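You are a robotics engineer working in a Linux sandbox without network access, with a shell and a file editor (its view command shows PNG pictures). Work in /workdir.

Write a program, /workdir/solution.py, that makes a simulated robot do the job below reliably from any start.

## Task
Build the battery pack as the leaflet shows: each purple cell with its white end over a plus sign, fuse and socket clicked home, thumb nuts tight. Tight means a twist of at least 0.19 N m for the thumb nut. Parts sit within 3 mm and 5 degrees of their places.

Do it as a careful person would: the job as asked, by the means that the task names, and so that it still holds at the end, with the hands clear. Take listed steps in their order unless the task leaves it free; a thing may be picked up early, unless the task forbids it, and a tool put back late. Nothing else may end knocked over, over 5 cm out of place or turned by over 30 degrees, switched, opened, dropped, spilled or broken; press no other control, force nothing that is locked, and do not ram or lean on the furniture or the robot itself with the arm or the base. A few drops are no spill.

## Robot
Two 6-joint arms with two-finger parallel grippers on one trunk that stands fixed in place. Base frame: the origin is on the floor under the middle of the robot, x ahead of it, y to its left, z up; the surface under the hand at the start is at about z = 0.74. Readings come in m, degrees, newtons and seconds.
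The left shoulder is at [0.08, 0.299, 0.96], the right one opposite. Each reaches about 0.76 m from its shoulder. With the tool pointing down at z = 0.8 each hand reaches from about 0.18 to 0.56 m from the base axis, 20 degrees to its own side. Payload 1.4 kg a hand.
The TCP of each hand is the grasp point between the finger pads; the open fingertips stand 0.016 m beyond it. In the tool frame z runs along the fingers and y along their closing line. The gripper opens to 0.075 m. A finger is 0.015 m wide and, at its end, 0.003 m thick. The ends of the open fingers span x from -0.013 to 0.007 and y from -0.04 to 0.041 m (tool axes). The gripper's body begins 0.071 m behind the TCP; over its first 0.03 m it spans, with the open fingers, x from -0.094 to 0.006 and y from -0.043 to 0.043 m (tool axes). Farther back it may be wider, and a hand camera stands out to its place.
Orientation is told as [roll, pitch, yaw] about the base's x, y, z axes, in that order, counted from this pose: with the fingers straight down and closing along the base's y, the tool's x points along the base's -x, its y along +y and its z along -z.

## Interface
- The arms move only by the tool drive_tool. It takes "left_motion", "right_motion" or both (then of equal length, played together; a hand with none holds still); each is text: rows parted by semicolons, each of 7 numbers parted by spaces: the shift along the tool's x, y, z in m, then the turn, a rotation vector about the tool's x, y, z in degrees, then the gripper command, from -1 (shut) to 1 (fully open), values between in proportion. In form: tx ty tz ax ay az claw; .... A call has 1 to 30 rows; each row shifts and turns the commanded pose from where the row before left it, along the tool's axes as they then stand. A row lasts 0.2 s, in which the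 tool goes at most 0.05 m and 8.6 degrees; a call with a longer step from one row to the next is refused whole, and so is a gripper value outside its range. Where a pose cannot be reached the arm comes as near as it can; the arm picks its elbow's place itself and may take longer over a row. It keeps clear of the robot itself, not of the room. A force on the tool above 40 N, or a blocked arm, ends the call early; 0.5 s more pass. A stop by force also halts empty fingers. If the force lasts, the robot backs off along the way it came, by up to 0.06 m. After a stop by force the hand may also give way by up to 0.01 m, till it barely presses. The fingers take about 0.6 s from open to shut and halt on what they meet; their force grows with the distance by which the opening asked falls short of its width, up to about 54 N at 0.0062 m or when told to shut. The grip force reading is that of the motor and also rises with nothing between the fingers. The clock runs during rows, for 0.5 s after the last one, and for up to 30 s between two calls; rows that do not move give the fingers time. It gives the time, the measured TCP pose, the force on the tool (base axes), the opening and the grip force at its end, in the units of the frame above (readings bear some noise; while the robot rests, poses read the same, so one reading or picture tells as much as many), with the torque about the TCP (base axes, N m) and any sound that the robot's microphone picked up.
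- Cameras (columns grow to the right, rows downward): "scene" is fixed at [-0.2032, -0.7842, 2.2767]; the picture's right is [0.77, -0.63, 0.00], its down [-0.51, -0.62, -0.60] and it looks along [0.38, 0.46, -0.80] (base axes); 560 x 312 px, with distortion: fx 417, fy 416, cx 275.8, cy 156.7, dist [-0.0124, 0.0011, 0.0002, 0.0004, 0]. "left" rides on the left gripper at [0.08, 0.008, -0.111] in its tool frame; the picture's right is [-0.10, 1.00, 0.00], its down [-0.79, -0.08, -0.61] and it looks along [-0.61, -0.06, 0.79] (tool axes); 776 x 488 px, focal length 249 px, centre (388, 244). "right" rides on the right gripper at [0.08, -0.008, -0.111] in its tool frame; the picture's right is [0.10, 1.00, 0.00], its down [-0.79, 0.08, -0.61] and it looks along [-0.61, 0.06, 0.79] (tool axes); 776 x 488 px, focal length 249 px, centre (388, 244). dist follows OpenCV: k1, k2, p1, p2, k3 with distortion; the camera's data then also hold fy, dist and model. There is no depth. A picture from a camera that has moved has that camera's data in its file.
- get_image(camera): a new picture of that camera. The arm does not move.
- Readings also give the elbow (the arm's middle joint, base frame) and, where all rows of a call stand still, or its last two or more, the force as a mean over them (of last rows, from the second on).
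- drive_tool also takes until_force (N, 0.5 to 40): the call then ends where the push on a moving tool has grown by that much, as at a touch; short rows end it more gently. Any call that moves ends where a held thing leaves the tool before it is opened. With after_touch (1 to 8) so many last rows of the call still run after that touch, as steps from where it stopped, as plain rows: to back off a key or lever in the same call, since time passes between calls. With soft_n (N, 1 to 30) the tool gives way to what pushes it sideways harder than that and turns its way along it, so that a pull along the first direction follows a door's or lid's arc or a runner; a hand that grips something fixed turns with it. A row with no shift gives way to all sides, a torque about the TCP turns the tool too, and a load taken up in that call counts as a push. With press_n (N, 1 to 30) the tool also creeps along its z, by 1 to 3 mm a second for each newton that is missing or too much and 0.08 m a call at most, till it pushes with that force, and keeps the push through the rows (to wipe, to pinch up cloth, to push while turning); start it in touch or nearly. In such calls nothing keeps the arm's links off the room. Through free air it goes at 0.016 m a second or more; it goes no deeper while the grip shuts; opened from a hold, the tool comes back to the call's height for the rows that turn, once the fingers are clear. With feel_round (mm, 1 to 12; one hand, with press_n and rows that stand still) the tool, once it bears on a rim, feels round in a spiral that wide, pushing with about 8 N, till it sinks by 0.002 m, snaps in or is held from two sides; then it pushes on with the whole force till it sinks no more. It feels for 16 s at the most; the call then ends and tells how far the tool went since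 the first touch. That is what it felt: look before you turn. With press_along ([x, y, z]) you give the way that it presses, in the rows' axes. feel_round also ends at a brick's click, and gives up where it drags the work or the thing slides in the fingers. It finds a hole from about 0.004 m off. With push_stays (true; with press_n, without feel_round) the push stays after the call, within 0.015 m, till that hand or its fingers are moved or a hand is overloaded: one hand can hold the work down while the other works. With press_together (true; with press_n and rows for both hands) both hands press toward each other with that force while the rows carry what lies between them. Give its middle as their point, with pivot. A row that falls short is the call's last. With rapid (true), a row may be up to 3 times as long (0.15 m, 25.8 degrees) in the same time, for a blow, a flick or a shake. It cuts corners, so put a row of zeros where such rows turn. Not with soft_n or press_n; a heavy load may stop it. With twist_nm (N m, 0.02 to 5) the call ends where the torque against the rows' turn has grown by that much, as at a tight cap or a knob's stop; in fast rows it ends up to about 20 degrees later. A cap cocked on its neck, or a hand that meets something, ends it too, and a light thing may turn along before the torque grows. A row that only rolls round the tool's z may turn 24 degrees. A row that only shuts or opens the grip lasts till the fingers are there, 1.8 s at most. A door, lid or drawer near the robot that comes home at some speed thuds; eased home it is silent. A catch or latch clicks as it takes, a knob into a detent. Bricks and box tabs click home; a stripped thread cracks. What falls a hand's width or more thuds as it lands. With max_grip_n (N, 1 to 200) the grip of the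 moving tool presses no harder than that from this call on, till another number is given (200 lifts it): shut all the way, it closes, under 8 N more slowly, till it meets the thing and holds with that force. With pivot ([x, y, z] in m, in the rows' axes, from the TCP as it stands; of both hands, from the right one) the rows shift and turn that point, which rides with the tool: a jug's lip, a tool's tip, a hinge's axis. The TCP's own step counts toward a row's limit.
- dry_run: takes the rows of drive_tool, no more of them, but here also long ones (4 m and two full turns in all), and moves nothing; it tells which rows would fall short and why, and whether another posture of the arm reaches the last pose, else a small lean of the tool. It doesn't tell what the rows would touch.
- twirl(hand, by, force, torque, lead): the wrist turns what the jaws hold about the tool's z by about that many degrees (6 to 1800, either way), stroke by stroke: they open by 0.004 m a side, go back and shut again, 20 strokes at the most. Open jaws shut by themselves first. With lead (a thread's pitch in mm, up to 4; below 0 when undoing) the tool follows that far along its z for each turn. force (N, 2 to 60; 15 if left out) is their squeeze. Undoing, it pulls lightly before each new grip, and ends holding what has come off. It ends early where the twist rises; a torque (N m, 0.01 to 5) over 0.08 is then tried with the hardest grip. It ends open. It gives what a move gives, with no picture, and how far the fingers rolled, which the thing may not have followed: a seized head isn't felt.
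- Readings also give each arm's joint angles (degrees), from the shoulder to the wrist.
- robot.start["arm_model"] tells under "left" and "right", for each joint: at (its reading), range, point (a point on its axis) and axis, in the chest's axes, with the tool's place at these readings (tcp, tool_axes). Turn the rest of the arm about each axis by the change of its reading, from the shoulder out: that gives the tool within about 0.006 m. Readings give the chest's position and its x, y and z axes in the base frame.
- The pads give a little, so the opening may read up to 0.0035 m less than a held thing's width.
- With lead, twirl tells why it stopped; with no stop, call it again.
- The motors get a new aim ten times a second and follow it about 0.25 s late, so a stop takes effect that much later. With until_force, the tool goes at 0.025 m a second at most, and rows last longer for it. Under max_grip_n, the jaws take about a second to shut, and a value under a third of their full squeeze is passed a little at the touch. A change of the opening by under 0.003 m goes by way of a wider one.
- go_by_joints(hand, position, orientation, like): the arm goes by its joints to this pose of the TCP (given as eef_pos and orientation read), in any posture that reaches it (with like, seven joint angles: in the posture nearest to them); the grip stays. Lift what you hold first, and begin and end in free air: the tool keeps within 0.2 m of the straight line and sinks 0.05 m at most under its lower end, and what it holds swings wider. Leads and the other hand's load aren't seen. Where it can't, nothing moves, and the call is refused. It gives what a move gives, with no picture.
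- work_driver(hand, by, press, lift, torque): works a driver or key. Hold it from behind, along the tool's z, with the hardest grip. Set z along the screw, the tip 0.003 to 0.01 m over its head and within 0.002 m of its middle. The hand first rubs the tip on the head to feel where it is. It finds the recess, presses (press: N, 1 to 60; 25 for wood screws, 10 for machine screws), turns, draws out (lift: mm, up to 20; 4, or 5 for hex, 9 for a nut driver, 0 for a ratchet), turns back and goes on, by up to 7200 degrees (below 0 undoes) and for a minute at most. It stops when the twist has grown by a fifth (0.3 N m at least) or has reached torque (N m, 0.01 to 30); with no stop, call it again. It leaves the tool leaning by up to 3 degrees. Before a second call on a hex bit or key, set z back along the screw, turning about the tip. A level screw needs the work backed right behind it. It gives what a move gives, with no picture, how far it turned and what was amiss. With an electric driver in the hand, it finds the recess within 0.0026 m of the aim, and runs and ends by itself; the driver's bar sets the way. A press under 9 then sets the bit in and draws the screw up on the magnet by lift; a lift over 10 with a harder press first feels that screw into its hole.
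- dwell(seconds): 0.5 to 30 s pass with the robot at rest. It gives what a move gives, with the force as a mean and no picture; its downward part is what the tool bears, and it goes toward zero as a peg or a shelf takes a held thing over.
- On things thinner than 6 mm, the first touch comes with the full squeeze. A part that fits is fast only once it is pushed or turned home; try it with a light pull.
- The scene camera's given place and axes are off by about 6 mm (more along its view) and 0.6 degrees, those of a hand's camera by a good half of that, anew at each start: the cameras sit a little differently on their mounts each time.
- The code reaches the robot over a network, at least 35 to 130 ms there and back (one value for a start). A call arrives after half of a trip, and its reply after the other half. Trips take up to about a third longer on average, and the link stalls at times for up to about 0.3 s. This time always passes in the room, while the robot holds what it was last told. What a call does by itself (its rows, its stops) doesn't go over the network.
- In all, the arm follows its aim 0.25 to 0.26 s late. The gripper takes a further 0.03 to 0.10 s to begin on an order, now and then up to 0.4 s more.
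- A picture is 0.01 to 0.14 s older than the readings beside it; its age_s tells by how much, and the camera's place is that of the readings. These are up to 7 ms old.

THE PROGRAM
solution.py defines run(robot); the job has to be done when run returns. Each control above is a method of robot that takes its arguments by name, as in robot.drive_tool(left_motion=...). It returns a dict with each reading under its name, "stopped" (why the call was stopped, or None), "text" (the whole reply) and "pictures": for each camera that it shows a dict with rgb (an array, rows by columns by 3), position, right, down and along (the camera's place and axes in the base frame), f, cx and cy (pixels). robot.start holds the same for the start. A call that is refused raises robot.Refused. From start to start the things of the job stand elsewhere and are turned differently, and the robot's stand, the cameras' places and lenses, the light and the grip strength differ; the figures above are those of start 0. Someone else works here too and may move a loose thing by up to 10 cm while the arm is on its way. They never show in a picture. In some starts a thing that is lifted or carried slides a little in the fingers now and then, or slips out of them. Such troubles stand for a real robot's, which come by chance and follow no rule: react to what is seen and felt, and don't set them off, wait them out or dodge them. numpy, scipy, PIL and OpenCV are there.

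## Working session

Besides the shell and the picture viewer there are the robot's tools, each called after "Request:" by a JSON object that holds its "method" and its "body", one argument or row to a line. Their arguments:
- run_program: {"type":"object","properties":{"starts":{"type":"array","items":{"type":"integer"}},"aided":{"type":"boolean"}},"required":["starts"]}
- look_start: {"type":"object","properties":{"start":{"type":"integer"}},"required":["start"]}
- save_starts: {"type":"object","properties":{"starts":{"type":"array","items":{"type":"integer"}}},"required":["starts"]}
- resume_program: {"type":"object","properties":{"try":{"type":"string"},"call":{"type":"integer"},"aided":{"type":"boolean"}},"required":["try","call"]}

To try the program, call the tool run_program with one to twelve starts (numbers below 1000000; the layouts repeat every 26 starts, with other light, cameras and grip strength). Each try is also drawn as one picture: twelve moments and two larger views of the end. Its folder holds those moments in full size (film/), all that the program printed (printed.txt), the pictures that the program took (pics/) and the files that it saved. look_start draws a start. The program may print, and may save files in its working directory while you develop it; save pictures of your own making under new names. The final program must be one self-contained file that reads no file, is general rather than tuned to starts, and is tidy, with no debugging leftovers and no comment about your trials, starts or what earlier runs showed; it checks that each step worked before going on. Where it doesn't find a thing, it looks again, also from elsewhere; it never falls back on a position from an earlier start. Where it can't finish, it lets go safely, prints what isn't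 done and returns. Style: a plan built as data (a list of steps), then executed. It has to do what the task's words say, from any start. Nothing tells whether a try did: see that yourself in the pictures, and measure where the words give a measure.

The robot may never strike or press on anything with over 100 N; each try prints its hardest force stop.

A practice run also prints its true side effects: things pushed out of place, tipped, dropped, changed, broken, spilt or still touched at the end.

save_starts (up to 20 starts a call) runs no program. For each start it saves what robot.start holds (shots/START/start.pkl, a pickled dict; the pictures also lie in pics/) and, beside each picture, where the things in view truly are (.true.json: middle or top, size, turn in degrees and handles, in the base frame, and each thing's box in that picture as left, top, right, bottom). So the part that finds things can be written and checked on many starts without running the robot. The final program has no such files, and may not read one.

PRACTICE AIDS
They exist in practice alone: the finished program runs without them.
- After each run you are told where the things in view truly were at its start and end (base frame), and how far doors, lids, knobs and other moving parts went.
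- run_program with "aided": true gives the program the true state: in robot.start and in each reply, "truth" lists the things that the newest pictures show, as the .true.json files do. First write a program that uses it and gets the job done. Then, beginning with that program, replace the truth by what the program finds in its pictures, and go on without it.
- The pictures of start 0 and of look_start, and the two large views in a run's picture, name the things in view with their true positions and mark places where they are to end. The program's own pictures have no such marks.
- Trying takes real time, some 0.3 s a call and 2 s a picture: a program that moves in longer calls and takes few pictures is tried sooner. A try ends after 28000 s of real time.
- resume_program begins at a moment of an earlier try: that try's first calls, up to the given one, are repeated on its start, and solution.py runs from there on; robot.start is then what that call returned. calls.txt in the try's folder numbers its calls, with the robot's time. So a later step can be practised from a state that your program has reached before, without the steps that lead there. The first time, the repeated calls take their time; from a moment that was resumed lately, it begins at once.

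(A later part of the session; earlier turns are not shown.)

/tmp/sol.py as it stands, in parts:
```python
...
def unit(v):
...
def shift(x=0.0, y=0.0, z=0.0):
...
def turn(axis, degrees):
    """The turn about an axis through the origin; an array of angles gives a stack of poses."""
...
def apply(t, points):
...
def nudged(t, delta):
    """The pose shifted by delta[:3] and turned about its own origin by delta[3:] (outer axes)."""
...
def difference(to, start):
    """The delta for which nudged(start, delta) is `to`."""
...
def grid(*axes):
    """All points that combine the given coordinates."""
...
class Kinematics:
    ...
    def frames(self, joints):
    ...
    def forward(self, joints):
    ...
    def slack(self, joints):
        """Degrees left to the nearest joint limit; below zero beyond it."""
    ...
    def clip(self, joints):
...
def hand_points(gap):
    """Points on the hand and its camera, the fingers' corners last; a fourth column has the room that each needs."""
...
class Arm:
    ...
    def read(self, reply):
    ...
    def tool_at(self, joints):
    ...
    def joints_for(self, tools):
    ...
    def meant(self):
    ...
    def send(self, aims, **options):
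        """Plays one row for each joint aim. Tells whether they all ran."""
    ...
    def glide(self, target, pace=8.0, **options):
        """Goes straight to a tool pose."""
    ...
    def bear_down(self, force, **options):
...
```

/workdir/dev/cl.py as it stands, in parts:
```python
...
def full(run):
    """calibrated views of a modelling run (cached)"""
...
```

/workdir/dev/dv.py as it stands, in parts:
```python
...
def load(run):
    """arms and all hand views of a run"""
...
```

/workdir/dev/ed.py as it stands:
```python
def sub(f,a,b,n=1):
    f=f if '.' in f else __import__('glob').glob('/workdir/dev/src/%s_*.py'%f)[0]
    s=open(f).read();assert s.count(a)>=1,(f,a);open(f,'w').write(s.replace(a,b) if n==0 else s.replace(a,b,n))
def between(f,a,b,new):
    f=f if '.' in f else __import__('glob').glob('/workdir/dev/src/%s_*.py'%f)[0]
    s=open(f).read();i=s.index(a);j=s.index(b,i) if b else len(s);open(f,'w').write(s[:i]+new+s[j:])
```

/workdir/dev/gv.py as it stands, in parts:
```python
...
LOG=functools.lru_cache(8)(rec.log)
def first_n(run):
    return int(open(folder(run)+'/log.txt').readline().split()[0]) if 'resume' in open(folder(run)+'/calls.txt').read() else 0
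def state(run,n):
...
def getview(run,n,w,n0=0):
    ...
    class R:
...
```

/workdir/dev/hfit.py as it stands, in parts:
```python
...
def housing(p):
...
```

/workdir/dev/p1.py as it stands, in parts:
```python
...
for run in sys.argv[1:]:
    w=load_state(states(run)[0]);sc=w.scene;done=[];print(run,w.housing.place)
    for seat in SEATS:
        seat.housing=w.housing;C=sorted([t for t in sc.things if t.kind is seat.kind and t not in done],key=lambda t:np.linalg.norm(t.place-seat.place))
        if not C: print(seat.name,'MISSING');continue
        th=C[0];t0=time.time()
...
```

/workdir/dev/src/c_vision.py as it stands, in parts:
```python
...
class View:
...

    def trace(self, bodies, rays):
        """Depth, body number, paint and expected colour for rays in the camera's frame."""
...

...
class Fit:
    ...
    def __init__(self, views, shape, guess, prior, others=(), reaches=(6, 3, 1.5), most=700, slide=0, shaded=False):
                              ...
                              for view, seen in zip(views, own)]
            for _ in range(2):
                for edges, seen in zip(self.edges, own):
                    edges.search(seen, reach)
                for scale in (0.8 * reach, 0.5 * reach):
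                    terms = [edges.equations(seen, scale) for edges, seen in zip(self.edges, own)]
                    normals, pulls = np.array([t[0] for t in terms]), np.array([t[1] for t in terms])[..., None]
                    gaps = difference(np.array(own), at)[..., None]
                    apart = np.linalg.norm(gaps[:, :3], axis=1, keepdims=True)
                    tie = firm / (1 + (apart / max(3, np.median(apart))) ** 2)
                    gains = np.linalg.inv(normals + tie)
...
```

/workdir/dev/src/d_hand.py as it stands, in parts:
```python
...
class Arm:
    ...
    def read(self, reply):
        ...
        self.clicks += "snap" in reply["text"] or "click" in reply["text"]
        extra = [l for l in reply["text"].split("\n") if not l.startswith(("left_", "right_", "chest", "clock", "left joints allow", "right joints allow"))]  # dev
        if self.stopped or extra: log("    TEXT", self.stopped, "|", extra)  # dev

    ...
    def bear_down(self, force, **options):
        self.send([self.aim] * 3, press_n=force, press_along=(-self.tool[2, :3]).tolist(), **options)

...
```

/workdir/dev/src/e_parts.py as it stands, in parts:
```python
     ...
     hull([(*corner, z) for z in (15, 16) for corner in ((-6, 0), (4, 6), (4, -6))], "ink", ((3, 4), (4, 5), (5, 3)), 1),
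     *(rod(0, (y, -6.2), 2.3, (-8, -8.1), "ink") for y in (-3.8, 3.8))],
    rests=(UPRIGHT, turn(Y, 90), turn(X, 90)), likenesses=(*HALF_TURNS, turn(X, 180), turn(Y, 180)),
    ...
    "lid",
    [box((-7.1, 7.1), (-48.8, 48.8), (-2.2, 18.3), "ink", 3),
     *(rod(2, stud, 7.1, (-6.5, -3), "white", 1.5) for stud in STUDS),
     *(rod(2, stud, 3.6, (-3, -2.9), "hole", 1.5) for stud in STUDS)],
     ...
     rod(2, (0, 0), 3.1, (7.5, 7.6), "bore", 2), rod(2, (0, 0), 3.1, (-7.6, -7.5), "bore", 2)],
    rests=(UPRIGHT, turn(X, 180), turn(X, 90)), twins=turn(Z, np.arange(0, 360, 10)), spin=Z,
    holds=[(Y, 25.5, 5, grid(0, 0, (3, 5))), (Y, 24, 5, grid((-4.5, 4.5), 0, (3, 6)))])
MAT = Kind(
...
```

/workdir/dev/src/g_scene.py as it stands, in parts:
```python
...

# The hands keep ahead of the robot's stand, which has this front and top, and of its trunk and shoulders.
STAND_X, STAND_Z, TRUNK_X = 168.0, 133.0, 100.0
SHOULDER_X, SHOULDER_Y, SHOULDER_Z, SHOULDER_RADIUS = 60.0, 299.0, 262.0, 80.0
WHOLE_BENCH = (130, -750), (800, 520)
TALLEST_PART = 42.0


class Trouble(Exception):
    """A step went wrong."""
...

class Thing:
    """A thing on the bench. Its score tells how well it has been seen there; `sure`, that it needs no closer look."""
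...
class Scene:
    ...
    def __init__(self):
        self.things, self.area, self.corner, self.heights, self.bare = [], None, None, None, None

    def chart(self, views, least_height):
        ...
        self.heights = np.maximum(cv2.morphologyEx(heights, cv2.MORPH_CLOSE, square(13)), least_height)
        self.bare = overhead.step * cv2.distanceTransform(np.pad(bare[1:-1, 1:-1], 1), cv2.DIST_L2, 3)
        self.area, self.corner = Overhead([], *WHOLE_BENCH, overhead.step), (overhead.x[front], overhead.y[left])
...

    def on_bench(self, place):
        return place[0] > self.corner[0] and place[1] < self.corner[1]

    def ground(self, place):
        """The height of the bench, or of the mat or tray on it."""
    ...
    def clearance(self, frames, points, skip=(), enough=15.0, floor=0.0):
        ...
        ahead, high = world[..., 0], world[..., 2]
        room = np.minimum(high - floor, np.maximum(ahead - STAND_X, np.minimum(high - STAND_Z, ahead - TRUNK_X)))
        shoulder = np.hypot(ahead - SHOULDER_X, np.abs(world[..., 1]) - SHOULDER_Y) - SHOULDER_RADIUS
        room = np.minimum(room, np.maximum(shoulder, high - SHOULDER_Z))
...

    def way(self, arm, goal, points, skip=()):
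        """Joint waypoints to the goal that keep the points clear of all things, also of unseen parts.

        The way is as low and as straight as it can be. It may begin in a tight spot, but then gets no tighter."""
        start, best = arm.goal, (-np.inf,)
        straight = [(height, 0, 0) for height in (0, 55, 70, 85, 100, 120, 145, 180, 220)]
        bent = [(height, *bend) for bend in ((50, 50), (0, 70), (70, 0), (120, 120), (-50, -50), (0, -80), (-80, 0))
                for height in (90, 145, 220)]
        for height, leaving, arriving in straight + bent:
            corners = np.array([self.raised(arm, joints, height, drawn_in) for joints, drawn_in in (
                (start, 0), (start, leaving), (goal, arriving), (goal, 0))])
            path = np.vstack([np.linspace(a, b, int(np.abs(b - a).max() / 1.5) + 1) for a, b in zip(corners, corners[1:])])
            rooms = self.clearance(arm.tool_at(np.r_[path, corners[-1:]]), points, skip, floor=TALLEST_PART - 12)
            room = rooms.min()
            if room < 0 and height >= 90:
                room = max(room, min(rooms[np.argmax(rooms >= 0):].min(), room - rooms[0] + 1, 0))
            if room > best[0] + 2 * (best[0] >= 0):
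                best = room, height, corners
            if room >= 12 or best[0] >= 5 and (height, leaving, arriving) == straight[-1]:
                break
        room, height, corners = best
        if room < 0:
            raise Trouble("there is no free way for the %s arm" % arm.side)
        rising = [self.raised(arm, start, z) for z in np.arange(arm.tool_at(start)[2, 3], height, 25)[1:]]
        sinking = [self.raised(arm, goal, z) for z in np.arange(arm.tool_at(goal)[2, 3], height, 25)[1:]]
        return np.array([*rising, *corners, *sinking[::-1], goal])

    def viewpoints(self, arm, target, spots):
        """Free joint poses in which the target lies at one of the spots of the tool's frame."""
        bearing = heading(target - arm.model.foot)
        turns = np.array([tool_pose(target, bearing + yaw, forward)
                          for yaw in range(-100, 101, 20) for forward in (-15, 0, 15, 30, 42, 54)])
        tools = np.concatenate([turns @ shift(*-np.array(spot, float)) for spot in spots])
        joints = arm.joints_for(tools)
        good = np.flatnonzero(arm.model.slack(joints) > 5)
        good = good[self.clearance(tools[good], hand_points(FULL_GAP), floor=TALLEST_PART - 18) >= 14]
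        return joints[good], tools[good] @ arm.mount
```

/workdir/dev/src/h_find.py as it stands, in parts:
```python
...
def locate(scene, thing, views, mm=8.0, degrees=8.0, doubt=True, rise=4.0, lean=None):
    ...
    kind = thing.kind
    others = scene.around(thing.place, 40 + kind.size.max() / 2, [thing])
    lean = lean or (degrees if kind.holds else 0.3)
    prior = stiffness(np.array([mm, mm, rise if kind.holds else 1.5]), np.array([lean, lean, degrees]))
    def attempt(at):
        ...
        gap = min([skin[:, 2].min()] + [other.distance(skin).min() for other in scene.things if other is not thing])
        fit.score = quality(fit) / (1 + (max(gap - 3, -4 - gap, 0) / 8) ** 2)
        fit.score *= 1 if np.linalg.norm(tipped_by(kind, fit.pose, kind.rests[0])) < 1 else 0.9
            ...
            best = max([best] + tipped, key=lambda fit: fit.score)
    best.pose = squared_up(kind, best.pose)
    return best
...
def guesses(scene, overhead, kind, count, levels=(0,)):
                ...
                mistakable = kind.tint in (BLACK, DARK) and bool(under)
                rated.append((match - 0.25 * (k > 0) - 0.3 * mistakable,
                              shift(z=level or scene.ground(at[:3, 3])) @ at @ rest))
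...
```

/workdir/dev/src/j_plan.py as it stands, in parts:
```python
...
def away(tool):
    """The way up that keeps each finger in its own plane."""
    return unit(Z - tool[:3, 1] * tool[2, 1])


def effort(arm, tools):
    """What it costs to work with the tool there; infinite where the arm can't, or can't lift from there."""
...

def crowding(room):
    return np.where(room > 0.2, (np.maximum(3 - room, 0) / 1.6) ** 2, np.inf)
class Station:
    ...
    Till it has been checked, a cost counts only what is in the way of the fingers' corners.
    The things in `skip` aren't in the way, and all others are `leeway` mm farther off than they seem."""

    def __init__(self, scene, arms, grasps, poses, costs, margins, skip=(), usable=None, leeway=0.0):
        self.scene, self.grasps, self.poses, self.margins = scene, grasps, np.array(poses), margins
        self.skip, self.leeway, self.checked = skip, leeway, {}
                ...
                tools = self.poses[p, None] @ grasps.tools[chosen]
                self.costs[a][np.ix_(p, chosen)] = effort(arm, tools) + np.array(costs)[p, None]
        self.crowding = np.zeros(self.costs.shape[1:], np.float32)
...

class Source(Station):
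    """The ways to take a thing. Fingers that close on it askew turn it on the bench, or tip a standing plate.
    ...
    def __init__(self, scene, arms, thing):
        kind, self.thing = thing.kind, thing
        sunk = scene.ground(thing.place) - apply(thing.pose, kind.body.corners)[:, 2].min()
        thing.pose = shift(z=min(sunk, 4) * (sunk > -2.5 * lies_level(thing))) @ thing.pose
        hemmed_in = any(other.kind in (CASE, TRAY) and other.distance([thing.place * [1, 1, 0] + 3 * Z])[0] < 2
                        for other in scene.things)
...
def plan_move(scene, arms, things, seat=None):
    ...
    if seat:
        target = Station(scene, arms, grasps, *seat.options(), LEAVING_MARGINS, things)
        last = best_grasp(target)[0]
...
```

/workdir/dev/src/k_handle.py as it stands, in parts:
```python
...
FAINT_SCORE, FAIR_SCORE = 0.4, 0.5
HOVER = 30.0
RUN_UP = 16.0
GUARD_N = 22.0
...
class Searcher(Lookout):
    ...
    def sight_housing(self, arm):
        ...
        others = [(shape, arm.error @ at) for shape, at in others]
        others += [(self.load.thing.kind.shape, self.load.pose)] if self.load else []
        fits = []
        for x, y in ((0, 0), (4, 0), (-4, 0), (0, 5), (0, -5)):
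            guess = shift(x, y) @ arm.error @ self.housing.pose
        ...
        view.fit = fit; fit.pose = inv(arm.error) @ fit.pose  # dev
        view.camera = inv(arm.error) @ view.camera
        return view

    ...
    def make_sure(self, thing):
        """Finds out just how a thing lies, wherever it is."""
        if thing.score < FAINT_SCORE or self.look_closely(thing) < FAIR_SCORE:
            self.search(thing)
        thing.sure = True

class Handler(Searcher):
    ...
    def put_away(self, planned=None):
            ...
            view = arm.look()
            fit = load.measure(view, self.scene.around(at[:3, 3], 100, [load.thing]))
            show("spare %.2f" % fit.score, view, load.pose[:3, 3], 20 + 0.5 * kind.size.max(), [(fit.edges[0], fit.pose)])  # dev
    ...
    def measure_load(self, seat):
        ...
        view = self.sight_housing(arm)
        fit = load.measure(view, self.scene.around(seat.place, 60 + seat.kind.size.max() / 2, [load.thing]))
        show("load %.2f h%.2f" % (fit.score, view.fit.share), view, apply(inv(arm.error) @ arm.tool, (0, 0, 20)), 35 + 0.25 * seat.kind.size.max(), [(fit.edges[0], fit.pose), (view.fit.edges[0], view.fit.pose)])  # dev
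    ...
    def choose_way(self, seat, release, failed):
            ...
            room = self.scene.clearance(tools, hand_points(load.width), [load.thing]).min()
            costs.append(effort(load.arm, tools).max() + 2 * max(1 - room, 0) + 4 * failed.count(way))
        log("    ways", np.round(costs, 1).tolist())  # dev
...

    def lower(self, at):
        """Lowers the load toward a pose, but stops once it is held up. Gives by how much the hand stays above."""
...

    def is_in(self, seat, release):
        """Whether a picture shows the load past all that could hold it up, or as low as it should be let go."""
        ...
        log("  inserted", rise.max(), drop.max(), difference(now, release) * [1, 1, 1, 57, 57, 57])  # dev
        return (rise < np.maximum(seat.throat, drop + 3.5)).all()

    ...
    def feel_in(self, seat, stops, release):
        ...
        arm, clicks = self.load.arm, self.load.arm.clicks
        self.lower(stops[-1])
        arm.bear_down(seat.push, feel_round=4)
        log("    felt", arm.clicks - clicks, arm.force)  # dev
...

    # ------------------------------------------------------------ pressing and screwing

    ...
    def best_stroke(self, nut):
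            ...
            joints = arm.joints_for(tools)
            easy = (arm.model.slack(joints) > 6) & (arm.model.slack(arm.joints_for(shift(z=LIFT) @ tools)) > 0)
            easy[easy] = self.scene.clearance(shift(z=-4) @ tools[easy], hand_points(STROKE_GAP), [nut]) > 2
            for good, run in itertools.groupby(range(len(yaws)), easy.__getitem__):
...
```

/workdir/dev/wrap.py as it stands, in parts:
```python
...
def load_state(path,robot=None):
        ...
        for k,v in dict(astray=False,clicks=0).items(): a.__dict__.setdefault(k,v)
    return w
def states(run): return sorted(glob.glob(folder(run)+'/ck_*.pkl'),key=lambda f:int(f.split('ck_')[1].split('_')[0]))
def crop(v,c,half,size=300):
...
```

```bash
cd /workdir/dev; cat > z4.py <<'E'
from gv import *
for s in (3,5,6,7,8,9):
    run='030_start%d'%s;w=state(run,130);L=LOG(run)
    V=[getview(run,n,w)[1] for n in range(1,95) if L[n][0]=='get_image']
    xs,zs=np.arange(130,185,1.),np.arange(50,140,1.);S=np.zeros((len(xs),len(zs)));ys=np.arange(-400,401,20.)
    P=np.stack(np.meshgrid(xs,zs,ys,indexing='ij'),-1)[...,[0,2,1]]
    for v in V:
        g=np.log(v.rgb.astype('f').mean(2)+15);m=np.minimum(np.hypot(cv2.Sobel(g,-1,1,0),cv2.Sobel(g,-1,0,1)),.7)*(v.tints!=UNSEEN);m=cv2.GaussianBlur(m,(0,0),1)
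        loc=apply(inv(v.camera),P.reshape(-1,3));px=v.pixels(loc);ok=(loc[:,2]>30)&v.inside(px);px=np.rint(px*ok[:,None]).astype(int)
        S+=(m[px[:,1],px[:,0]]*ok).reshape(P.shape[:3]).sum(2)
    S-=cv2.GaussianBlur(S,(0,0),6);o=[]
    for lo,hi in((0,45),(45,90)):
        i,j=np.unravel_index(S[:,lo:hi].argmax(),(len(xs),hi-lo));o.append((xs[i],zs[lo+j],round(S[i,lo+j])))
    print(s,o,'corner',w.scene.corner)
E
python z4.py
```

```text
3 [(154.0, 54.0, 64), (154.0, 118.0, 49)] corner (195.0, 410.0)
5 [(159.0, 56.0, 57), (155.0, 118.0, 57)] corner (155.0, 460.0)
6 [(159.0, 55.0, 58), (160.0, 119.0, 41)] corner (200.0, 510.0)
7 [(152.0, 55.0, 49), (155.0, 119.0, 49)] corner (185.0, 300.0)
8 [(163.0, 56.0, 57), (163.0, 119.0, 56)] corner (200.0, 250.0)
9 [(153.0, 56.0, 20), (153.0, 119.0, 27)] corner (230.0, 350.0)
```

```bash
cd /workdir/dev; python - <<'E'
from ed import *
sub('c','''    def trace(self, bodies, rays):''','''    def colouring(self, shape, at, others):
        """For points all over a body's picture: whether the tint there is what it should be."""
        corners = self.project(apply(at, shape.corners))
        pixels = grid(*np.linspace(corners.min(0), corners.max(0), 32).T)
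        pixels = pixels[self.inside(pixels)]
        _, which, paint, _ = self.trace([(shape, at), *others], self.rays(pixels))
        column, row = np.rint(pixels).astype(int).T
        return PAINT_TINTS[paint, self.tints[row, column]][which == 0]

    def trace(self, bodies, rays):''')
E
cat > z5.py <<'E'
from gv import *
import re
kind=KINDS[sys.argv[1]];ims=[]
for s in (3,5,6,7,8,9):
    run='030_start%d'%s;L=LOG(run);ck=[int(f.split('ck_')[1].split('_')[0]) for f in states(run)]
    w=state(run,ck[0]);th=[t for t in w.scene.things if t.kind is kind][0]
    sets=[('survey',w,th,best_views([getview(run,n,w)[1] for n in range(1,ck[0]) if L[n][0]=='get_image'],th.place,5))]
    k=['bar','fuse','socket','board','lid'].index(kind.name)
    N=[int(l.split()[0]) for l in open(folder(run)+'/log.txt') if 'match '+kind.name in l][:1]
    for n in N: sets.append(('close',w,th,[getview(run,m,w)[1] for m in range(n,0,-1) if L[m][0]=='get_image' and m>n-9][:3]))
    if len(ck)>k+1:
        w2=state(run,ck[k+1]);t2=[t for t in w2.scene.things if t.kind is kind]
        if t2 and t2[0] in w2.placed: sets.append(('seat',w2,t2[0],[getview(run,ck[k+1],w2)[1]]))
    for name,w,th,V in sets:
        others=w.scene.around(th.place,60,[th]);out=[];R=[]
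        for lk in kind.likenesses:
            t=Thing(kind,th.pose@lk);sc=copy.copy(w.scene);sc.things=[o for o in sc.things if o is not th]
            f=locate(sc,t,V,doubt=False);c=np.concatenate([v.colouring(kind.shape,o,others) for v,o in zip(V,f.own)]).mean()
            out.append('%.2f/%.3f'%(f.score,c));R.append((c,f))
        c,f=max(R,key=lambda r:r[0]);ims.append(tile(V[0],f.own[0][:3,3],.9*kind.size.max(),[(f.edges[0],f.own[0])],'%d %s'%(s,name),250))
        print(s,name,*out)
sheet(ims,6)
E
python z5.py socket
```

```text
3 survey 0.80/0.925 0.67/0.915 0.75/0.945 0.74/0.940
3 close 0.81/0.954 0.62/0.919 0.67/0.905 0.72/0.914
3 seat 0.62/0.905 0.47/0.857 0.41/0.847 0.59/0.880
5 survey 0.88/0.926 0.74/0.917 0.78/0.932 0.79/0.933
5 close 0.90/0.971 0.61/0.934 0.76/0.933 0.71/0.926
5 seat 0.72/0.912 0.50/0.841 0.49/0.814 0.66/0.854
6 survey 0.39/0.754 0.42/0.768 0.31/0.690 0.34/0.688
6 close 0.35/0.718 0.32/0.733 0.34/0.663 0.33/0.666
7 survey 0.75/0.808 0.74/0.811 0.73/0.775 0.76/0.767
7 close 0.65/0.905 0.65/0.894 0.60/0.899 0.73/0.904
7 seat 0.68/0.872 0.48/0.849 0.51/0.834 0.63/0.867
8 survey 0.63/0.891 0.52/0.860 0.60/0.852 0.51/0.807
8 close 0.43/0.822 0.36/0.801 0.48/0.828 0.32/0.798
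8 seat 0.62/0.852 0.53/0.836 0.58/0.852 0.56/0.835
9 survey 0.57/0.834 0.43/0.814 0.49/0.837 0.44/0.823
9 close 0.45/0.819 0.26/0.741 0.35/0.752 0.32/0.756
9 seat 0.83/0.937 0.60/0.872 0.54/0.836 0.72/0.905
```

View /workdir/v/a.png

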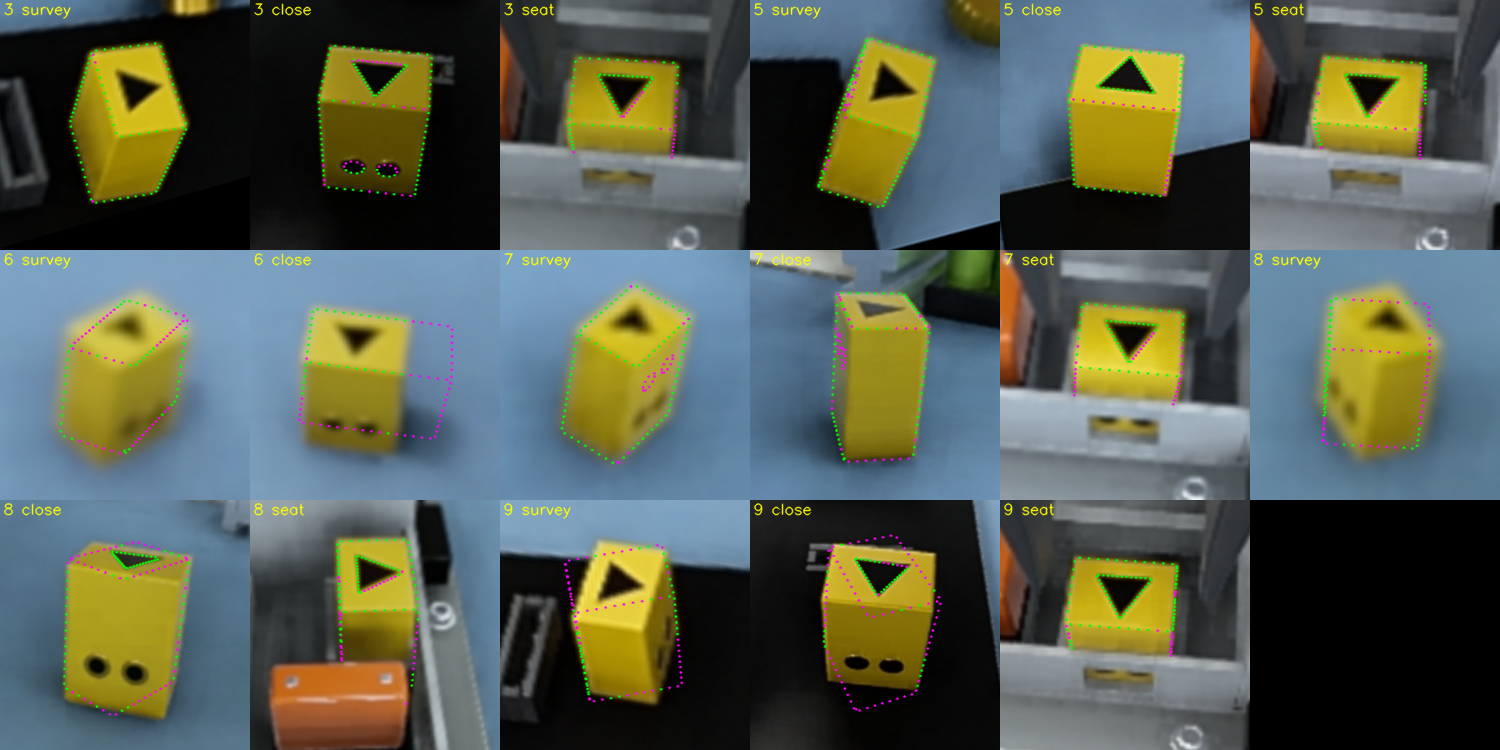

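```bash
cd /workdir/dev; python - <<'E'
from ed import *
between('c','    def colouring(','    def trace(','''    def marking(self, shape, at, others):
        """How much of a body's picture shows the marks that it should, less those that should show but don't."""
        corners = self.project(apply(at, shape.corners))
        pixels = grid(*np.linspace(corners.min(0), corners.max(0), 36).T)
        pixels = pixels[self.inside(pixels)]
        _, which, paint, _ = self.trace([(shape, at), *others], self.rays(pixels))
        own = paint_numbers(shape)[0]
        plain, marks = (which == 0) & (paint == own), (which == 0) & (paint != own)
        if not (plain.any() and marks.any()):
            return 0.0
        strength = self.sample(pixels[None])[0] * self.balance @ (PAINT_COLOURS[own] - PAINT_COLOURS[own].mean())
        return (0.6 - np.clip(strength[marks] / max(np.median(strength[plain]), 1), 0, 1.2)).sum() / (which == 0).sum()

''')
between('h','    others = scene.around(thing.place, 40','    lean = lean','''    others = scene.behind(thing, thing.place, 40 + kind.size.max() / 2)
''')
between('h','        fit.score = quality(fit) / (1','    best.pose = squared_up','''        fit.score = quality(fit) / (1 + (max(gap - 3, -2.5 - gap, 0) / 7) ** 2)
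        fit.score *= 1 if np.linalg.norm(tipped_by(kind, fit.pose, kind.rests[0])) < 1 else 0.9
        return fit

    def merit(fit):
        return fit.score + 4 * np.mean([view.marking(kind.shape, at, others) for view, at in zip(views, fit.own)])

    best = attempt(thing.pose)
    if doubt and best.score > 0.15:
        for _ in range(2):
            rough, first = best.score < 0.6, best
            base = thing.pose if rough and best.pose is thing.pose else best.pose
            fits = [best] + [attempt(base @ other) for other in kind.likenesses[1:]]
            note("    alike", kind.name, np.round([(fit.score, merit(fit)) for fit in fits], 2).tolist())  # dev
            best = max(fits, key=merit)
            if not rough or best is first:
                break
        if 0.3 < best.score < 0.6 and kind.size.max() < 100:
            tipped = [attempt(nudged(best.pose, np.r_[0, 0, 2, 0.3 * axis])) for axis in (X, -X, Y, -Y)]
            best = max([best] + tipped, key=merit)
''')
sub('h','''        for _ in range(2):
            rough, first = best.score < 0.6, best
            base = thing.pose if rough and best.pose is thing.pose else best.pose
            fits = [best] + [attempt(base @ other) for other in kind.likenesses[1:]]
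            note("    alike", kind.name, np.round([(fit.score, merit(fit)) for fit in fits], 2).tolist())  # dev
            best = max(fits, key=merit)
            if not rough or best is first:
                break
''','''        if best.score < 0.7 and kind in (SOCKET, FUSE):
            turned = [shift(*thing.place) @ turn(Z, yaw) @ shift(*-thing.place) @ thing.pose for yaw in (45, 90, 135)]
            best = max([best, *map(attempt, turned)], key=lambda fit: fit.score)
        fits = [best] + [attempt(best.pose @ other) for other in kind.likenesses[1:]]
        note("    alike", kind.name, np.round([(fit.score, merit(fit)) for fit in fits], 2).tolist())  # dev
        best = max(fits, key=merit)
''')
sub('g','''    def on_bench(''','''    def behind(self, thing, place, reach):
        """The same, for the things that may hide a thing at that place or show round it. The lid veils them all."""
        return [] if thing.kind is LID else self.around(place, reach, [thing])

    def on_bench(''')
sub('e','rod(0, (y, -6.2), 2.3, (-8, -8.1), "ink")','rod(0, (y, -7.2), 2.5, (-8, -8.1), "ink")')
sub('e','''    [box((-7.1, 7.1), (-48.8, 48.8), (-2.2, 18.3), "ink", 3),
''','''    [box((-7.1, 7.1), (-49.3, 49.3), (-2.2, 18.3), "ink", 3),
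     *(box((-7, 7), (s * 49.3, s * 49.4), (-2.2, 16.8), "slate", 2) for s in (1, -1)),
''')
sub('e','''twins=turn(Z, np.arange(0, 360, 10)), spin=Z,''','''twins=turn(Z, np.arange(0, 360, 10)), spin=Z,
    likenesses=(UPRIGHT, turn(X, 180)),''')
E
cat > z5.py <<'E'
from gv import *
a_geom.HOOKS['note']=lambda *a:print(*a[2:],end=' ')
kind=KINDS[sys.argv[1]];ims=[]
for s in (3,5,6,7,8,9):
    run='030_start%d'%s;L=LOG(run);ck=[int(f.split('ck_')[1].split('_')[0]) for f in states(run)]
    w=state(run,ck[0]);th=[t for t in w.scene.things if t.kind is kind][0]
    sets=[('survey',w,th,best_views([getview(run,n,w)[1] for n in range(1,ck[0]) if L[n][0]=='get_image'],th.place,5))]
    k=['bar','fuse','socket','board','lid','nut'].index(kind.name)
    N=[int(l.split()[0]) for l in open(folder(run)+'/log.txt') if 'match '+kind.name in l][:1]
    for n in N: sets.append(('close',w,th,[getview(run,m,w)[1] for m in range(n,0,-1) if L[m][0]=='get_image' and m>n-9][:3]))
    if len(ck)>k+1:
        w2=state(run,ck[k+1]);t2=[t for t in w2.placed if t.kind is kind]
        if t2: sets.append(('seat',w2,t2[0],[getview(run,ck[k+1],w2)[1]]))
    for name,w,th,V in sets:
        print(s,name,end=' ');f=locate(w.scene,th,V);print('%.2f'%f.score)
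        ims.append(tile(V[0],f.own[0][:3,3],.9*kind.size.max(),[(f.edges[0],f.own[0])],'%d %s'%(s,name),250))
sheet(ims,6)
E
python z5.py socket
```

```text
3 survey [[0.79, 0.84], [0.67, 0.67], [0.75, 0.75], [0.73, 0.7]] 0.79
3 close [[0.77, 0.88], [0.61, 0.63], [0.67, 0.65], [0.72, 0.7]] 0.77
3 seat [[0.62, 0.76], [0.48, 0.5], [0.41, 0.39], [0.59, 0.59]] 0.62
5 survey [[0.87, 0.94], [0.74, 0.76], [0.78, 0.77], [0.79, 0.78]] 0.87
5 close [[0.87, 0.99], [0.61, 0.63], [0.75, 0.73], [0.7, 0.68]] 0.87
5 seat [[0.72, 0.88], [0.51, 0.53], [0.41, 0.4], [0.65, 0.65]] 0.72
6 survey [[0.41, 0.4], [0.41, 0.38], [0.32, 0.23], [0.31, 0.23]] 0.41
6 close [[0.33, 0.25], [0.22, 0.11], [0.34, 0.34], [0.41, 0.4]] 0.44
7 survey [[0.75, 0.74], [0.75, 0.74], [0.71, 0.66], [0.74, 0.71]] 0.75
7 close [[0.65, 0.66], [0.57, 0.54], [0.6, 0.62], [0.72, 0.76]] 0.72
7 seat [[0.68, 0.79], [0.47, 0.48], [0.46, 0.45], [0.6, 0.6]] 0.68
8 survey [[0.64, 0.59], [0.69, 0.69], [0.61, 0.55], [0.63, 0.57]] 0.69
8 close [[0.64, 0.58], [0.73, 0.73], [0.72, 0.77], [0.57, 0.56]] 0.72
8 seat [[0.62, 0.69], [0.53, 0.52], [0.61, 0.61], [0.58, 0.58]] 0.62
9 survey [[0.69, 0.7], [0.82, 0.87], [0.72, 0.69], [0.79, 0.78]] 0.82
9 close [[0.45, 0.57], [0.27, 0.32], [0.29, 0.29], [0.31, 0.3]] 0.45
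9 seat [[0.83, 1.02], [0.6, 0.66], [0.53, 0.51], [0.74, 0.74]] 0.83
```

View /workdir/v/a.png

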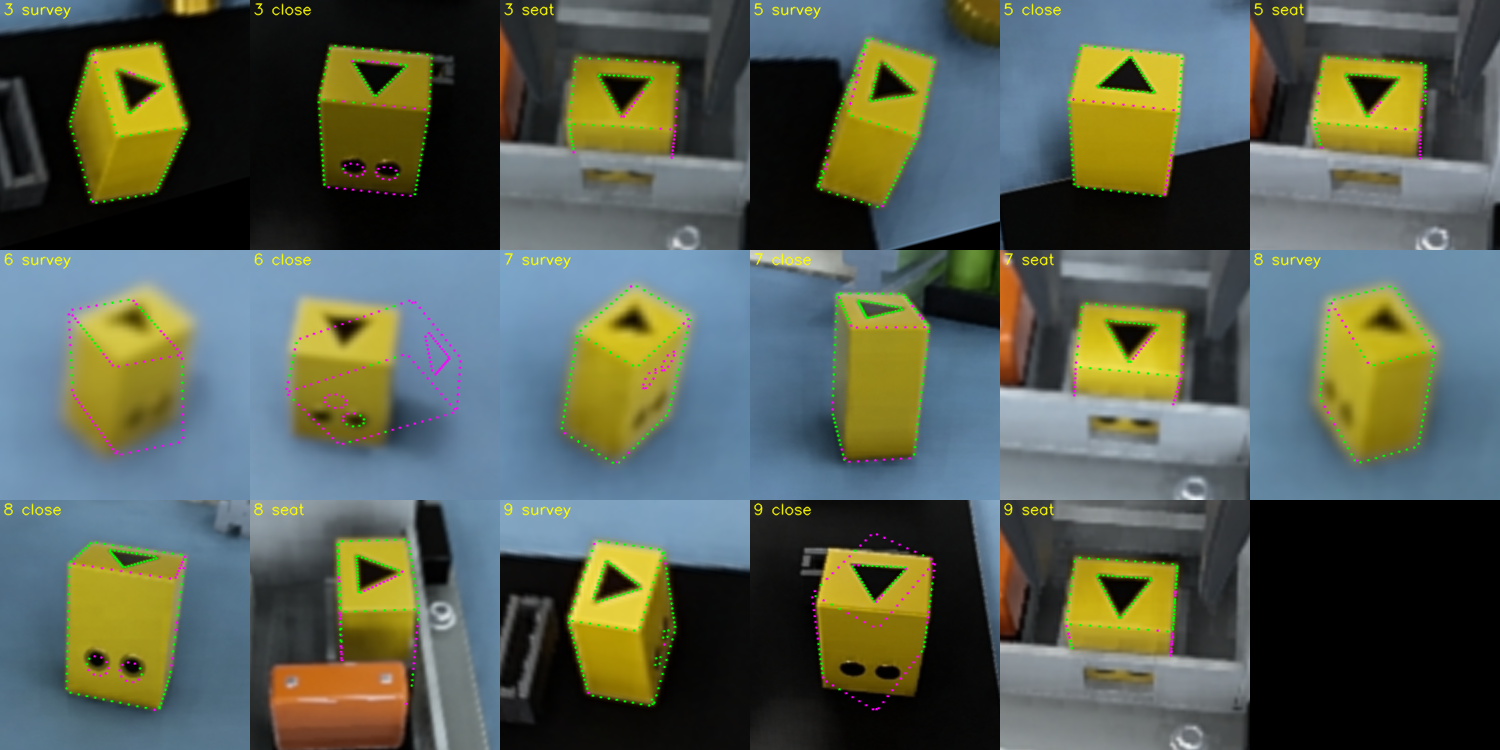

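```bash
cd /workdir/dev; python - <<'E'
from ed import *
sub('h','for yaw in (45, 90, 135)]','for yaw in range(30, 180, 30)]')
sub('h','fit.score + 4 * np.mean','fit.score + 7 * np.mean')
sub('e','(y, -7.2), 2.5','(y, -6.8), 2.5')
# candidates on tall things
sub('h','''                rated.append((match - 0.25 * (k > 0) - 0.3 * mistakable,''','''                rated.append((match - 0.25 * (k > 0) - 0.3 * mistakable - 0.3 * scene.is_tall(at[:3, 3]),''')
sub('h','''        fit.score *= 1 if np.linalg.norm(tipped_by(kind, fit.pose, kind.rests[0])) < 1 else 0.9
''','''        fit.score *= 1 if np.linalg.norm(tipped_by(kind, fit.pose, kind.rests[0])) < 1 else 0.9
        fit.score *= 0.75 if scene.is_tall(fit.pose[:3, 3]) and kind.tint in (BLACK, DARK) else 1
''')
# stand, wrist
sub('g','''# The hands keep ahead of the robot's stand, which has this front and top, and of its trunk and shoulders.
STAND_X, STAND_Z, TRUNK_X = 168.0, 133.0, 100.0
''','''# The hands keep ahead of the robot's trunk and shoulders, and of the plate of its stand, which juts out over the bench.
STAND_X, STAND_UNDERSIDE, STAND_TOP, TRUNK_X = 166.0, 50.0, 128.0, 100.0
''')
sub('g','''TALLEST_PART = 42.0
''','''TALLEST_PART = 42.0
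# The end of the wrist's motor, which sticks out ahead of the wrist.
MOTOR_REACH, MOTOR_RADIUS = 62.0, 38.0
''')
sub('g','''class Thing:''','''def behind_stand(eyes, places):
    """How far each line of sight passes behind the front edge of the stand's plate."""
    share = np.clip((STAND_TOP - places[..., 2]) / np.maximum(eyes[..., 2] - places[..., 2], 1), 0, 1)
    return STAND_X - places[..., 0] - share * (eyes[..., 0] - places[..., 0])


class Thing:''')
sub('g','''self.things, self.area, self.corner, self.heights, self.bare = [], None, None, None, None''','''self.things, self.area, self.corner = [], None, None
        self.heights, self.wide_heights, self.bare = None, None, None''')
sub('g','''        self.bare = overhead.step *''','''        self.wide_heights = cv2.dilate(self.heights, cv2.getStructuringElement(cv2.MORPH_ELLIPSE, (15, 15)))
        self.bare = overhead.step *''')
sub('g','''    def ground(self, place):''','''    def is_tall(self, place):
        return self.heights[self.area.cells(place)] > 60

    def wrist_room(self, arm, joints):
        """How far the wrist's motor stays above the tall things."""
        if not self.area:
            return np.full(joints.shape[:-1], np.inf)
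        end = (arm.base @ arm.model.frames(joints)[4] @ (-MOTOR_REACH, 0, 0, 1))[..., :3]
        return end[..., 2] - MOTOR_RADIUS - self.wide_heights[self.area.cells(end)]

    def ground(self, place):''')
sub('g','''        room = np.minimum(high - floor, np.maximum(ahead - STAND_X, np.minimum(high - STAND_Z, ahead - TRUNK_X)))
''','''        room = np.maximum(ahead - STAND_X, np.maximum(high - STAND_TOP, STAND_UNDERSIDE - high))
        room = np.minimum(room, np.minimum(high - floor, ahead - TRUNK_X))
''')
between('g','    def way(','    def viewpoints','''    def way(self, arm, goal, points, skip=()):
        """Joint waypoints to the goal that keep the points clear of all things, also of unseen parts.

        A route is a height, and how far the arm is drawn in on leaving and on arriving; the lowest and straightest
        one with room enough is taken. It may begin in a tight spot, but then gets no tighter."""
        def lifted(joints, height, drawn_in):
            """From an end of the way up to the route; by the stand, this goes forward first."""
            low = arm.tool_at(joints)[2, 3]
            out = min(drawn_in, 0)
            steps = [(0, 0), *((z, out) for z in np.arange(low, height, 25)), (height, out), (height, drawn_in)]
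            return [self.raised(arm, joints, *step) for step in steps]

        def room_on(waypoints, may_begin_tight):
            path = np.vstack([np.linspace(a, b, int(np.abs(b - a).max() / 1.5) + 1)
                              for a, b in zip(waypoints, waypoints[1:])] + [goal])
            rooms, wrist = self.clearance(arm.tool_at(path), points, skip, floor=TALLEST_PART - 12), self.wrist_room(arm, path)
            rooms = np.minimum(rooms, wrist + 12 - min(wrist[0], wrist[-1], 12))
            if rooms.min() < 0 and may_begin_tight:
                return max(rooms.min(), min(rooms[np.argmax(rooms >= 0):].min(), rooms.min() - rooms[0] + 1, 0))
            return rooms.min()

        straight = [(height, 0, 0) for height in (0, 55, 70, 85, 100, 120, 145, 180, 220)]
        bent = [(height, *bend) for bend in ((50, 50), (0, 70), (70, 0), (120, 120), (-50, -50), (0, -80), (-80, 0))
                for height in (90, 145, 220)]
        most, best = -np.inf, None
        for height, leaving, arriving in straight + bent:
            waypoints = np.array(lifted(arm.goal, height, leaving) + lifted(goal, height, arriving)[::-1] + [goal])
            room = room_on(waypoints, height >= 90)
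            if room > most + 2 * (most >= 0):
                most, best = room, waypoints
            if room >= 12 or most >= 5 and (height, leaving, arriving) == straight[-1]:
                break
        if most < 0:
            raise Trouble("there is no free way for the %s arm" % arm.side)
        return best

''')
sub('g','''        good = np.flatnonzero(arm.model.slack(joints) > 5)
''','''        good = np.flatnonzero((arm.model.slack(joints) > 5) & (self.wrist_room(arm, joints) > 5)
                              & (behind_stand((tools @ arm.mount)[:, :3, 3], target) < -10))
''')
# plan
sub('j','''    """The way up that keeps each finger in its own plane."""
    return unit(Z - tool[:3, 1] * tool[2, 1])
''','''    """The way up, per mm of height, that keeps each finger in its own plane and leads out from under the stand."""
    way = Z + X * np.clip((STAND_X + 45 - tool[0, 3]) / 50, 0, 0.7)
    way -= tool[:3, 1] * (way @ tool[:3, 1])
    return way / max(way[2], 0.8)
''')
between('j','def effort(','def crowding','''def effort(scene, arm, tools):
    """What it costs to work with the tool there, and to see it; infinite where the arm can't, or can't lift from there."""
    def beyond(value, scale):
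        return (np.maximum(value, 0) / scale) ** 2

    costs = np.full(tools.shape[:-2], np.inf, np.float32)
    lowest = (tools[..., 2, :3] @ HAND_OUTPOSTS.T).min(-1) + tools[..., 2, 3]
    possible = (tools[..., 2, 2] < -0.45) & (lowest > 0.5)
    joints = arm.joints_for(tools[possible])
    reached = arm.model.slack(joints) > 2.5
    possible[possible], joints = reached, joints[reached]
    tools = tools[possible]
    room = np.minimum(arm.model.slack(joints), arm.model.slack(arm.joints_for(shift(z=LIFT) @ tools)) + 4)
    tilt = np.degrees(np.arccos(np.minimum(-tools[:, 2, 2], 1)))
    eyes, tips = (tools @ arm.mount)[:, :3, 3], (tools @ shift(z=TIP))[:, :3, 3]
    cost = (beyond(32 - joints[:, 2], 11) + beyond(14 - room, 9) + beyond(tilt, 45)
            + beyond(0.5 - unit(eyes - tips)[:, 2], 0.25) + np.minimum(beyond(behind_stand(eyes + 30 * Z, tips) + 10, 12), 12)
            + np.minimum(beyond(12 - scene.wrist_room(arm, joints), 8), 25))
    costs[possible] = np.where(room > 2.5, cost, np.inf)
    return costs


''')
sub('j','''    The things in `skip` aren't in the way, and all others are `leeway` mm farther off than they seem."""

    def __init__(self, scene, arms, grasps, poses, costs, margins, skip=(), usable=None, leeway=0.0):''','''    The things in `skip` aren't in the way, and all others are `leeway` mm farther off than they seem.
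    `care` tells how much an awkward posture counts."""

    def __init__(self, scene, arms, grasps, poses, costs, margins, skip=(), usable=None, leeway=0.0, care=1.0):''')
sub('j','= effort(arm, tools) + np.array','= care * effort(scene, arm, tools) + np.array')
sub('j','LEAVING_MARGINS, things)','LEAVING_MARGINS, things, care=2.0 if seat.push else 1.0)')
between('j','        sunk = scene.ground','        hemmed_in','''        thing.pose = set_down(scene, thing)
''')
sub('j','''class Source(Station):''','''def set_down(scene, thing):
    """A thing's pose, moved onto the ground if it is seen a little above or in it."""
    kind = thing.kind
    gap = apply(thing.pose, kind.body.corners)[:, 2].min() - scene.ground(thing.place)
    lowered = shift(z=-max(gap, -4)) @ thing.pose
    if gap < 0 or gap < 5.5 and lies_level(thing) and (gap < 2.5 or all(
            other.distance(apply(lowered, kind.skin[:, :3])).min() > -1 for other in scene.things if other is not thing)):
        return lowered
    return thing.pose


class Source(Station):''')
# handling
sub('k','''        others += [(self.load.thing.kind.shape, self.load.pose)] if self.load else []
''','''        others += [(self.load.thing.kind.shape, self.load.pose)] if self.load else []
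        view.contrast = VEIL if self.load and self.load.thing.kind is LID else 1.0
''')
sub('k','''        view.camera = inv(arm.error) @ view.camera
''','''        view.camera, view.contrast = inv(arm.error) @ view.camera, 1.0
''')
sub('k','''HOVER = 30.0
''','''# The share of its contrast that the housing keeps when it is seen through the lid.
VEIL = 0.3
HOVER = 30.0
''')
between('k','        if thing.score < FAINT_SCORE or self.look_closely','        thing.sure = True','''        before, score = thing.pose, thing.score > FAINT_SCORE and self.look_closely(thing)
        if score < (FAINT_SCORE if max(spread(before, thing.pose, thing.kind.body.corners)) < 7 else FAIR_SCORE):
            self.search(thing)
''')
sub('k','self.scene.around(at[:3, 3], 100, [load.thing]))','self.scene.behind(load.thing, at[:3, 3], 100))')
sub('k','self.scene.around(seat.place, 60 + seat.kind.size.max() / 2, [load.thing]))','self.scene.behind(load.thing, seat.place, 60 + seat.kind.size.max() / 2))')
sub('k','effort(load.arm, tools)','effort(self.scene, load.arm, tools)')
between('k','    def lower(self','    def is_in','''    def lower(self, at, step=11.0, give=4.0):
        """Lowers the load toward a pose in steps, but stops once it is held up. Gives by how much the hand stays above."""
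        arm = self.load.arm
        tool = arm.error @ at @ self.load.grasp
        drop = arm.meant[2, 3] - tool[2, 3]
        for rest in np.linspace(drop, 0, int(max(drop, 0) / step) + 2)[1:]:
            free = arm.glide(shift(z=rest) @ tool, 5, until_force=GUARD_N)
            log("    down", rest, difference(arm.tool, shift(z=rest) @ tool) * [1, 1, 1, 57, 57, 57], arm.force)  # dev
            if not free or arm.tool[2, 3] > tool[2, 3] + rest + give:
                break
        self.load.check()
        return arm.tool[2, 3] - tool[2, 3]

''')
sub('k','''        return (rise < np.maximum(seat.throat, drop + 3.5)).all()''','''        aside = spread(now, same_way_round(seat.kind, release, now), corners)[0]
        return (rise < np.maximum(seat.throat, drop + 3.5)).all() and aside < 5 + seat.kind.size.max() / 70''')
between('k','        self.lower(stops[-1])\n','    # ------------------------------------------------------------ pressing','''        self.lower(stops[-1], 4.0, 2.2)
        arm.bear_down(seat.push, feel_round=4)
        log("    felt", arm.clicks - clicks, arm.force)  # dev
        return self.is_in(seat, release) and not seat.snaps or seat.snaps and arm.clicks > clicks

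    def insert(self, seat):
        """Brings the load into its seat and lets it go.

        The camera tells least along its line of sight, so a straight way that has failed is tried to either side on that."""
        failed, arm = [], self.load.arm
        while len(failed) < 3:
            way, release, opening = self.line_up(seat, failed)
            sight = unit(((arm.tool @ arm.mount)[:3, 3] - self.load.pose[:3, 3]) * [1, 1, 0])
            stops = shift(*sight * (0, 3, -3)[failed.count(way)] * (way is seat.ways[-1])) @ seat.stops(release, way)
            if failed.count(way) and way is seat.ways[-1]:
                self.settle(arm, arm.error @ stops[0] @ self.load.grasp, self.load.corners, 1.0)
            if (self.feel_in if seat.push else self.work_in)(seat, stops[1:], release):
                return self.let_go(opening)
            failed.append(way)
            self.back_off(arm, seat.entry)
        raise Trouble("the %s does not go in" % seat.name)

''')
sub('k','''            easy = (arm.model.slack(joints) > 6) & (arm.model.slack(arm.joints_for(shift(z=LIFT) @ tools)) > 0)
''','''            easy = (arm.model.slack(joints) > 6) & (arm.model.slack(arm.joints_for(shift(z=LIFT) @ tools)) > 0)
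''')
sub('d','''        self.send([self.aim] * 3, press_n=force, press_along=(-self.tool[2, :3]).tolist(), **options)''','''        """Presses straight down; the rows' axes are those of the readings."""
        here, below = self.model.forward(self.joints_for(np.array([self.tool, shift(z=-5) @ self.tool])))
        self.send([self.aim] * 3, press_n=force, press_along=unit((inv(here) @ below)[:3, 3]).tolist(), **options)''')
sub('/workdir/dev/wrap.py','''    return w
def states''','''    sc=w.scene
    if 'wide_heights' not in sc.__dict__: sc.wide_heights=cv2.dilate(sc.heights,cv2.getStructuringElement(cv2.MORPH_ELLIPSE,(15,15)))
    return w
def states''')
sub('d','''        extra = [l for l in reply["text"].split("\\n") if not l.startswith(("left_",''','''        extra = [l for l in reply["text"].split("\\n") if not l.startswith(("stops so far", "left_",''')
E
cat > z3.py <<'E'
from gv import *
import time
a_geom.HOOKS['log']=lambda *a:print(*a)
w=state('030_start5',190);b=[t for t in w.scene.things if t.kind is BOARD][0]
seat=build_plan(w.housing.pose,w.plus)[13]
t=time.time();m=plan_move(w.scene,w.arms,[b],seat);T=b.pose@m.turned@m.grasp;print(T[:3], apply(T,(80,0,-111)),away(T),time.time()-t)
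for a in w.arms: print(len(w.scene.viewpoints(a,b.place,CLOSE_SPOTS)[0]))
a=m.arm;H=shift(*30*away(T))@T;t=time.time()
ab=w.scene.raised(a,a.joints_for(H),H[2,3]+16);print(a.tool_at(w.scene.way(a,ab,hand_points(m.opening)))[:,:3,3].round().tolist(),time.time()-t)
a.goal=a.joints=a.joints_for(H);L=Load(a,b,m.grasp,m.width)
print(a.tool_at(w.scene.way(a,a.joints_for(shift(z=30)@seat.pose@m.grasp),L.points,[b]))[:,:3,3].round().tolist())
w=state('030_start6',335);L=LOG('030_start6');a=w.arms[1];a.read(L[335][2]);print(w.scene.wrist_room(a,a.joints))
E
python z3.py
```

```text
  plan first 1.0373554107596579 last 0.0014660349100708895 direct inf
  relay 5.302897902116758 then right 0.1597582
  move board [ 171. -158.   11.] right w 24 open 38.0 skew 0 cost 1.018297 joints [ 25.  39. 112.  57. -20.  35.] [ 260. -185.   10.]
[[  -0.8    0.2   -0.6  179.1]
 [   0.1    1.     0.1 -159.4]
 [   0.6    0.    -0.8   26.5]] [ 174.7 -158.8  163.2] [ 0.6 -0.1  1. ] 2.1605379581451416
7
0
[[383.0, -85.0, 73.0], [383.0, -85.0, 73.0], [383.0, -85.0, 98.0], [383.0, -85.0, 100.0], [383.0, -85.0, 100.0], [198.0, -163.0, 100.0], [198.0, -163.0, 100.0], [198.0, -163.0, 97.0], [198.0, -163.0, 72.0], [198.0, -163.0, 72.0], [198.0, -163.0, 72.0]] 0.22881770133972168Traceback (most recent call last):
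  File "/workdir/dev/z3.py", line 11, in <module>
    print(a.tool_at(w.scene.way(a,a.joints_for(shift(z=30)@seat.pose@m.grasp),L.points,[b]))[:,:3,3].round().tolist())
                    ~~~~~~~~~~~^^^^^^^^^^^^^^^^^^^^^^^^^^^^^^^^^^^^^^^^^^^^^^^^^^^^^^^^^^^^
  File "/workdir/dev/src/g_scene.py", line 172, in way
    raise Trouble("there is no free way for the %s arm" % arm.side)
g_scene.Trouble: there is no free way for the right arm
```

```bash
cd /workdir/dev; python - <<'E'
from ed import *
sub('j','np.clip((STAND_X + 45 - tool[0, 3]) / 50, 0, 0.7)','np.clip((STAND_X + 50 - tool[0, 3]) / 40, 0, 0.9)')
sub('g','(-50, -50), (0, -80), (-80, 0))','(-30, -30), (0, -80), (-80, 0))')
sub('g','for forward in (-15, 0, 15, 30, 42, 54)])','for forward in (-32, -15, 0, 15, 30, 42, 54)])')
E
python z3.py
```

```text
  plan first 1.0373554107596579 last 0.0014660349100708895 direct inf
  relay 5.302897902116758 then right 0.1597582
  move board [ 171. -158.   11.] right w 24 open 38.0 skew 0 cost 1.018297 joints [ 25.  39. 112.  57. -20.  35.] [ 260. -185.   10.]
[[  -0.8    0.2   -0.6  179.1]
 [   0.1    1.     0.1 -159.4]
 [   0.6    0.    -0.8   26.5]] [ 174.7 -158.8  163.2] [ 0.9 -0.1  1. ] 1.9276304244995117
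8
8
[[383.0, -85.0, 73.0], [383.0, -85.0, 73.0], [383.0, -85.0, 98.0], [383.0, -85.0, 100.0], [383.0, -85.0, 100.0], [205.0, -164.0, 100.0], [205.0, -164.0, 100.0], [205.0, -164.0, 97.0], [205.0, -164.0, 72.0], [205.0, -164.0, 72.0], [205.0, -164.0, 72.0]] 0.23894095420837402Traceback (most recent call last):
  File "/workdir/dev/z3.py", line 11, in <module>
    print(a.tool_at(w.scene.way(a,a.joints_for(shift(z=30)@seat.pose@m.grasp),L.points,[b]))[:,:3,3].round().tolist())
                    ~~~~~~~~~~~^^^^^^^^^^^^^^^^^^^^^^^^^^^^^^^^^^^^^^^^^^^^^^^^^^^^^^^^^^^^
  File "/workdir/dev/src/g_scene.py", line 172, in way
    raise Trouble("there is no free way for the %s arm" % arm.side)
g_scene.Trouble: there is no free way for the right arm
```

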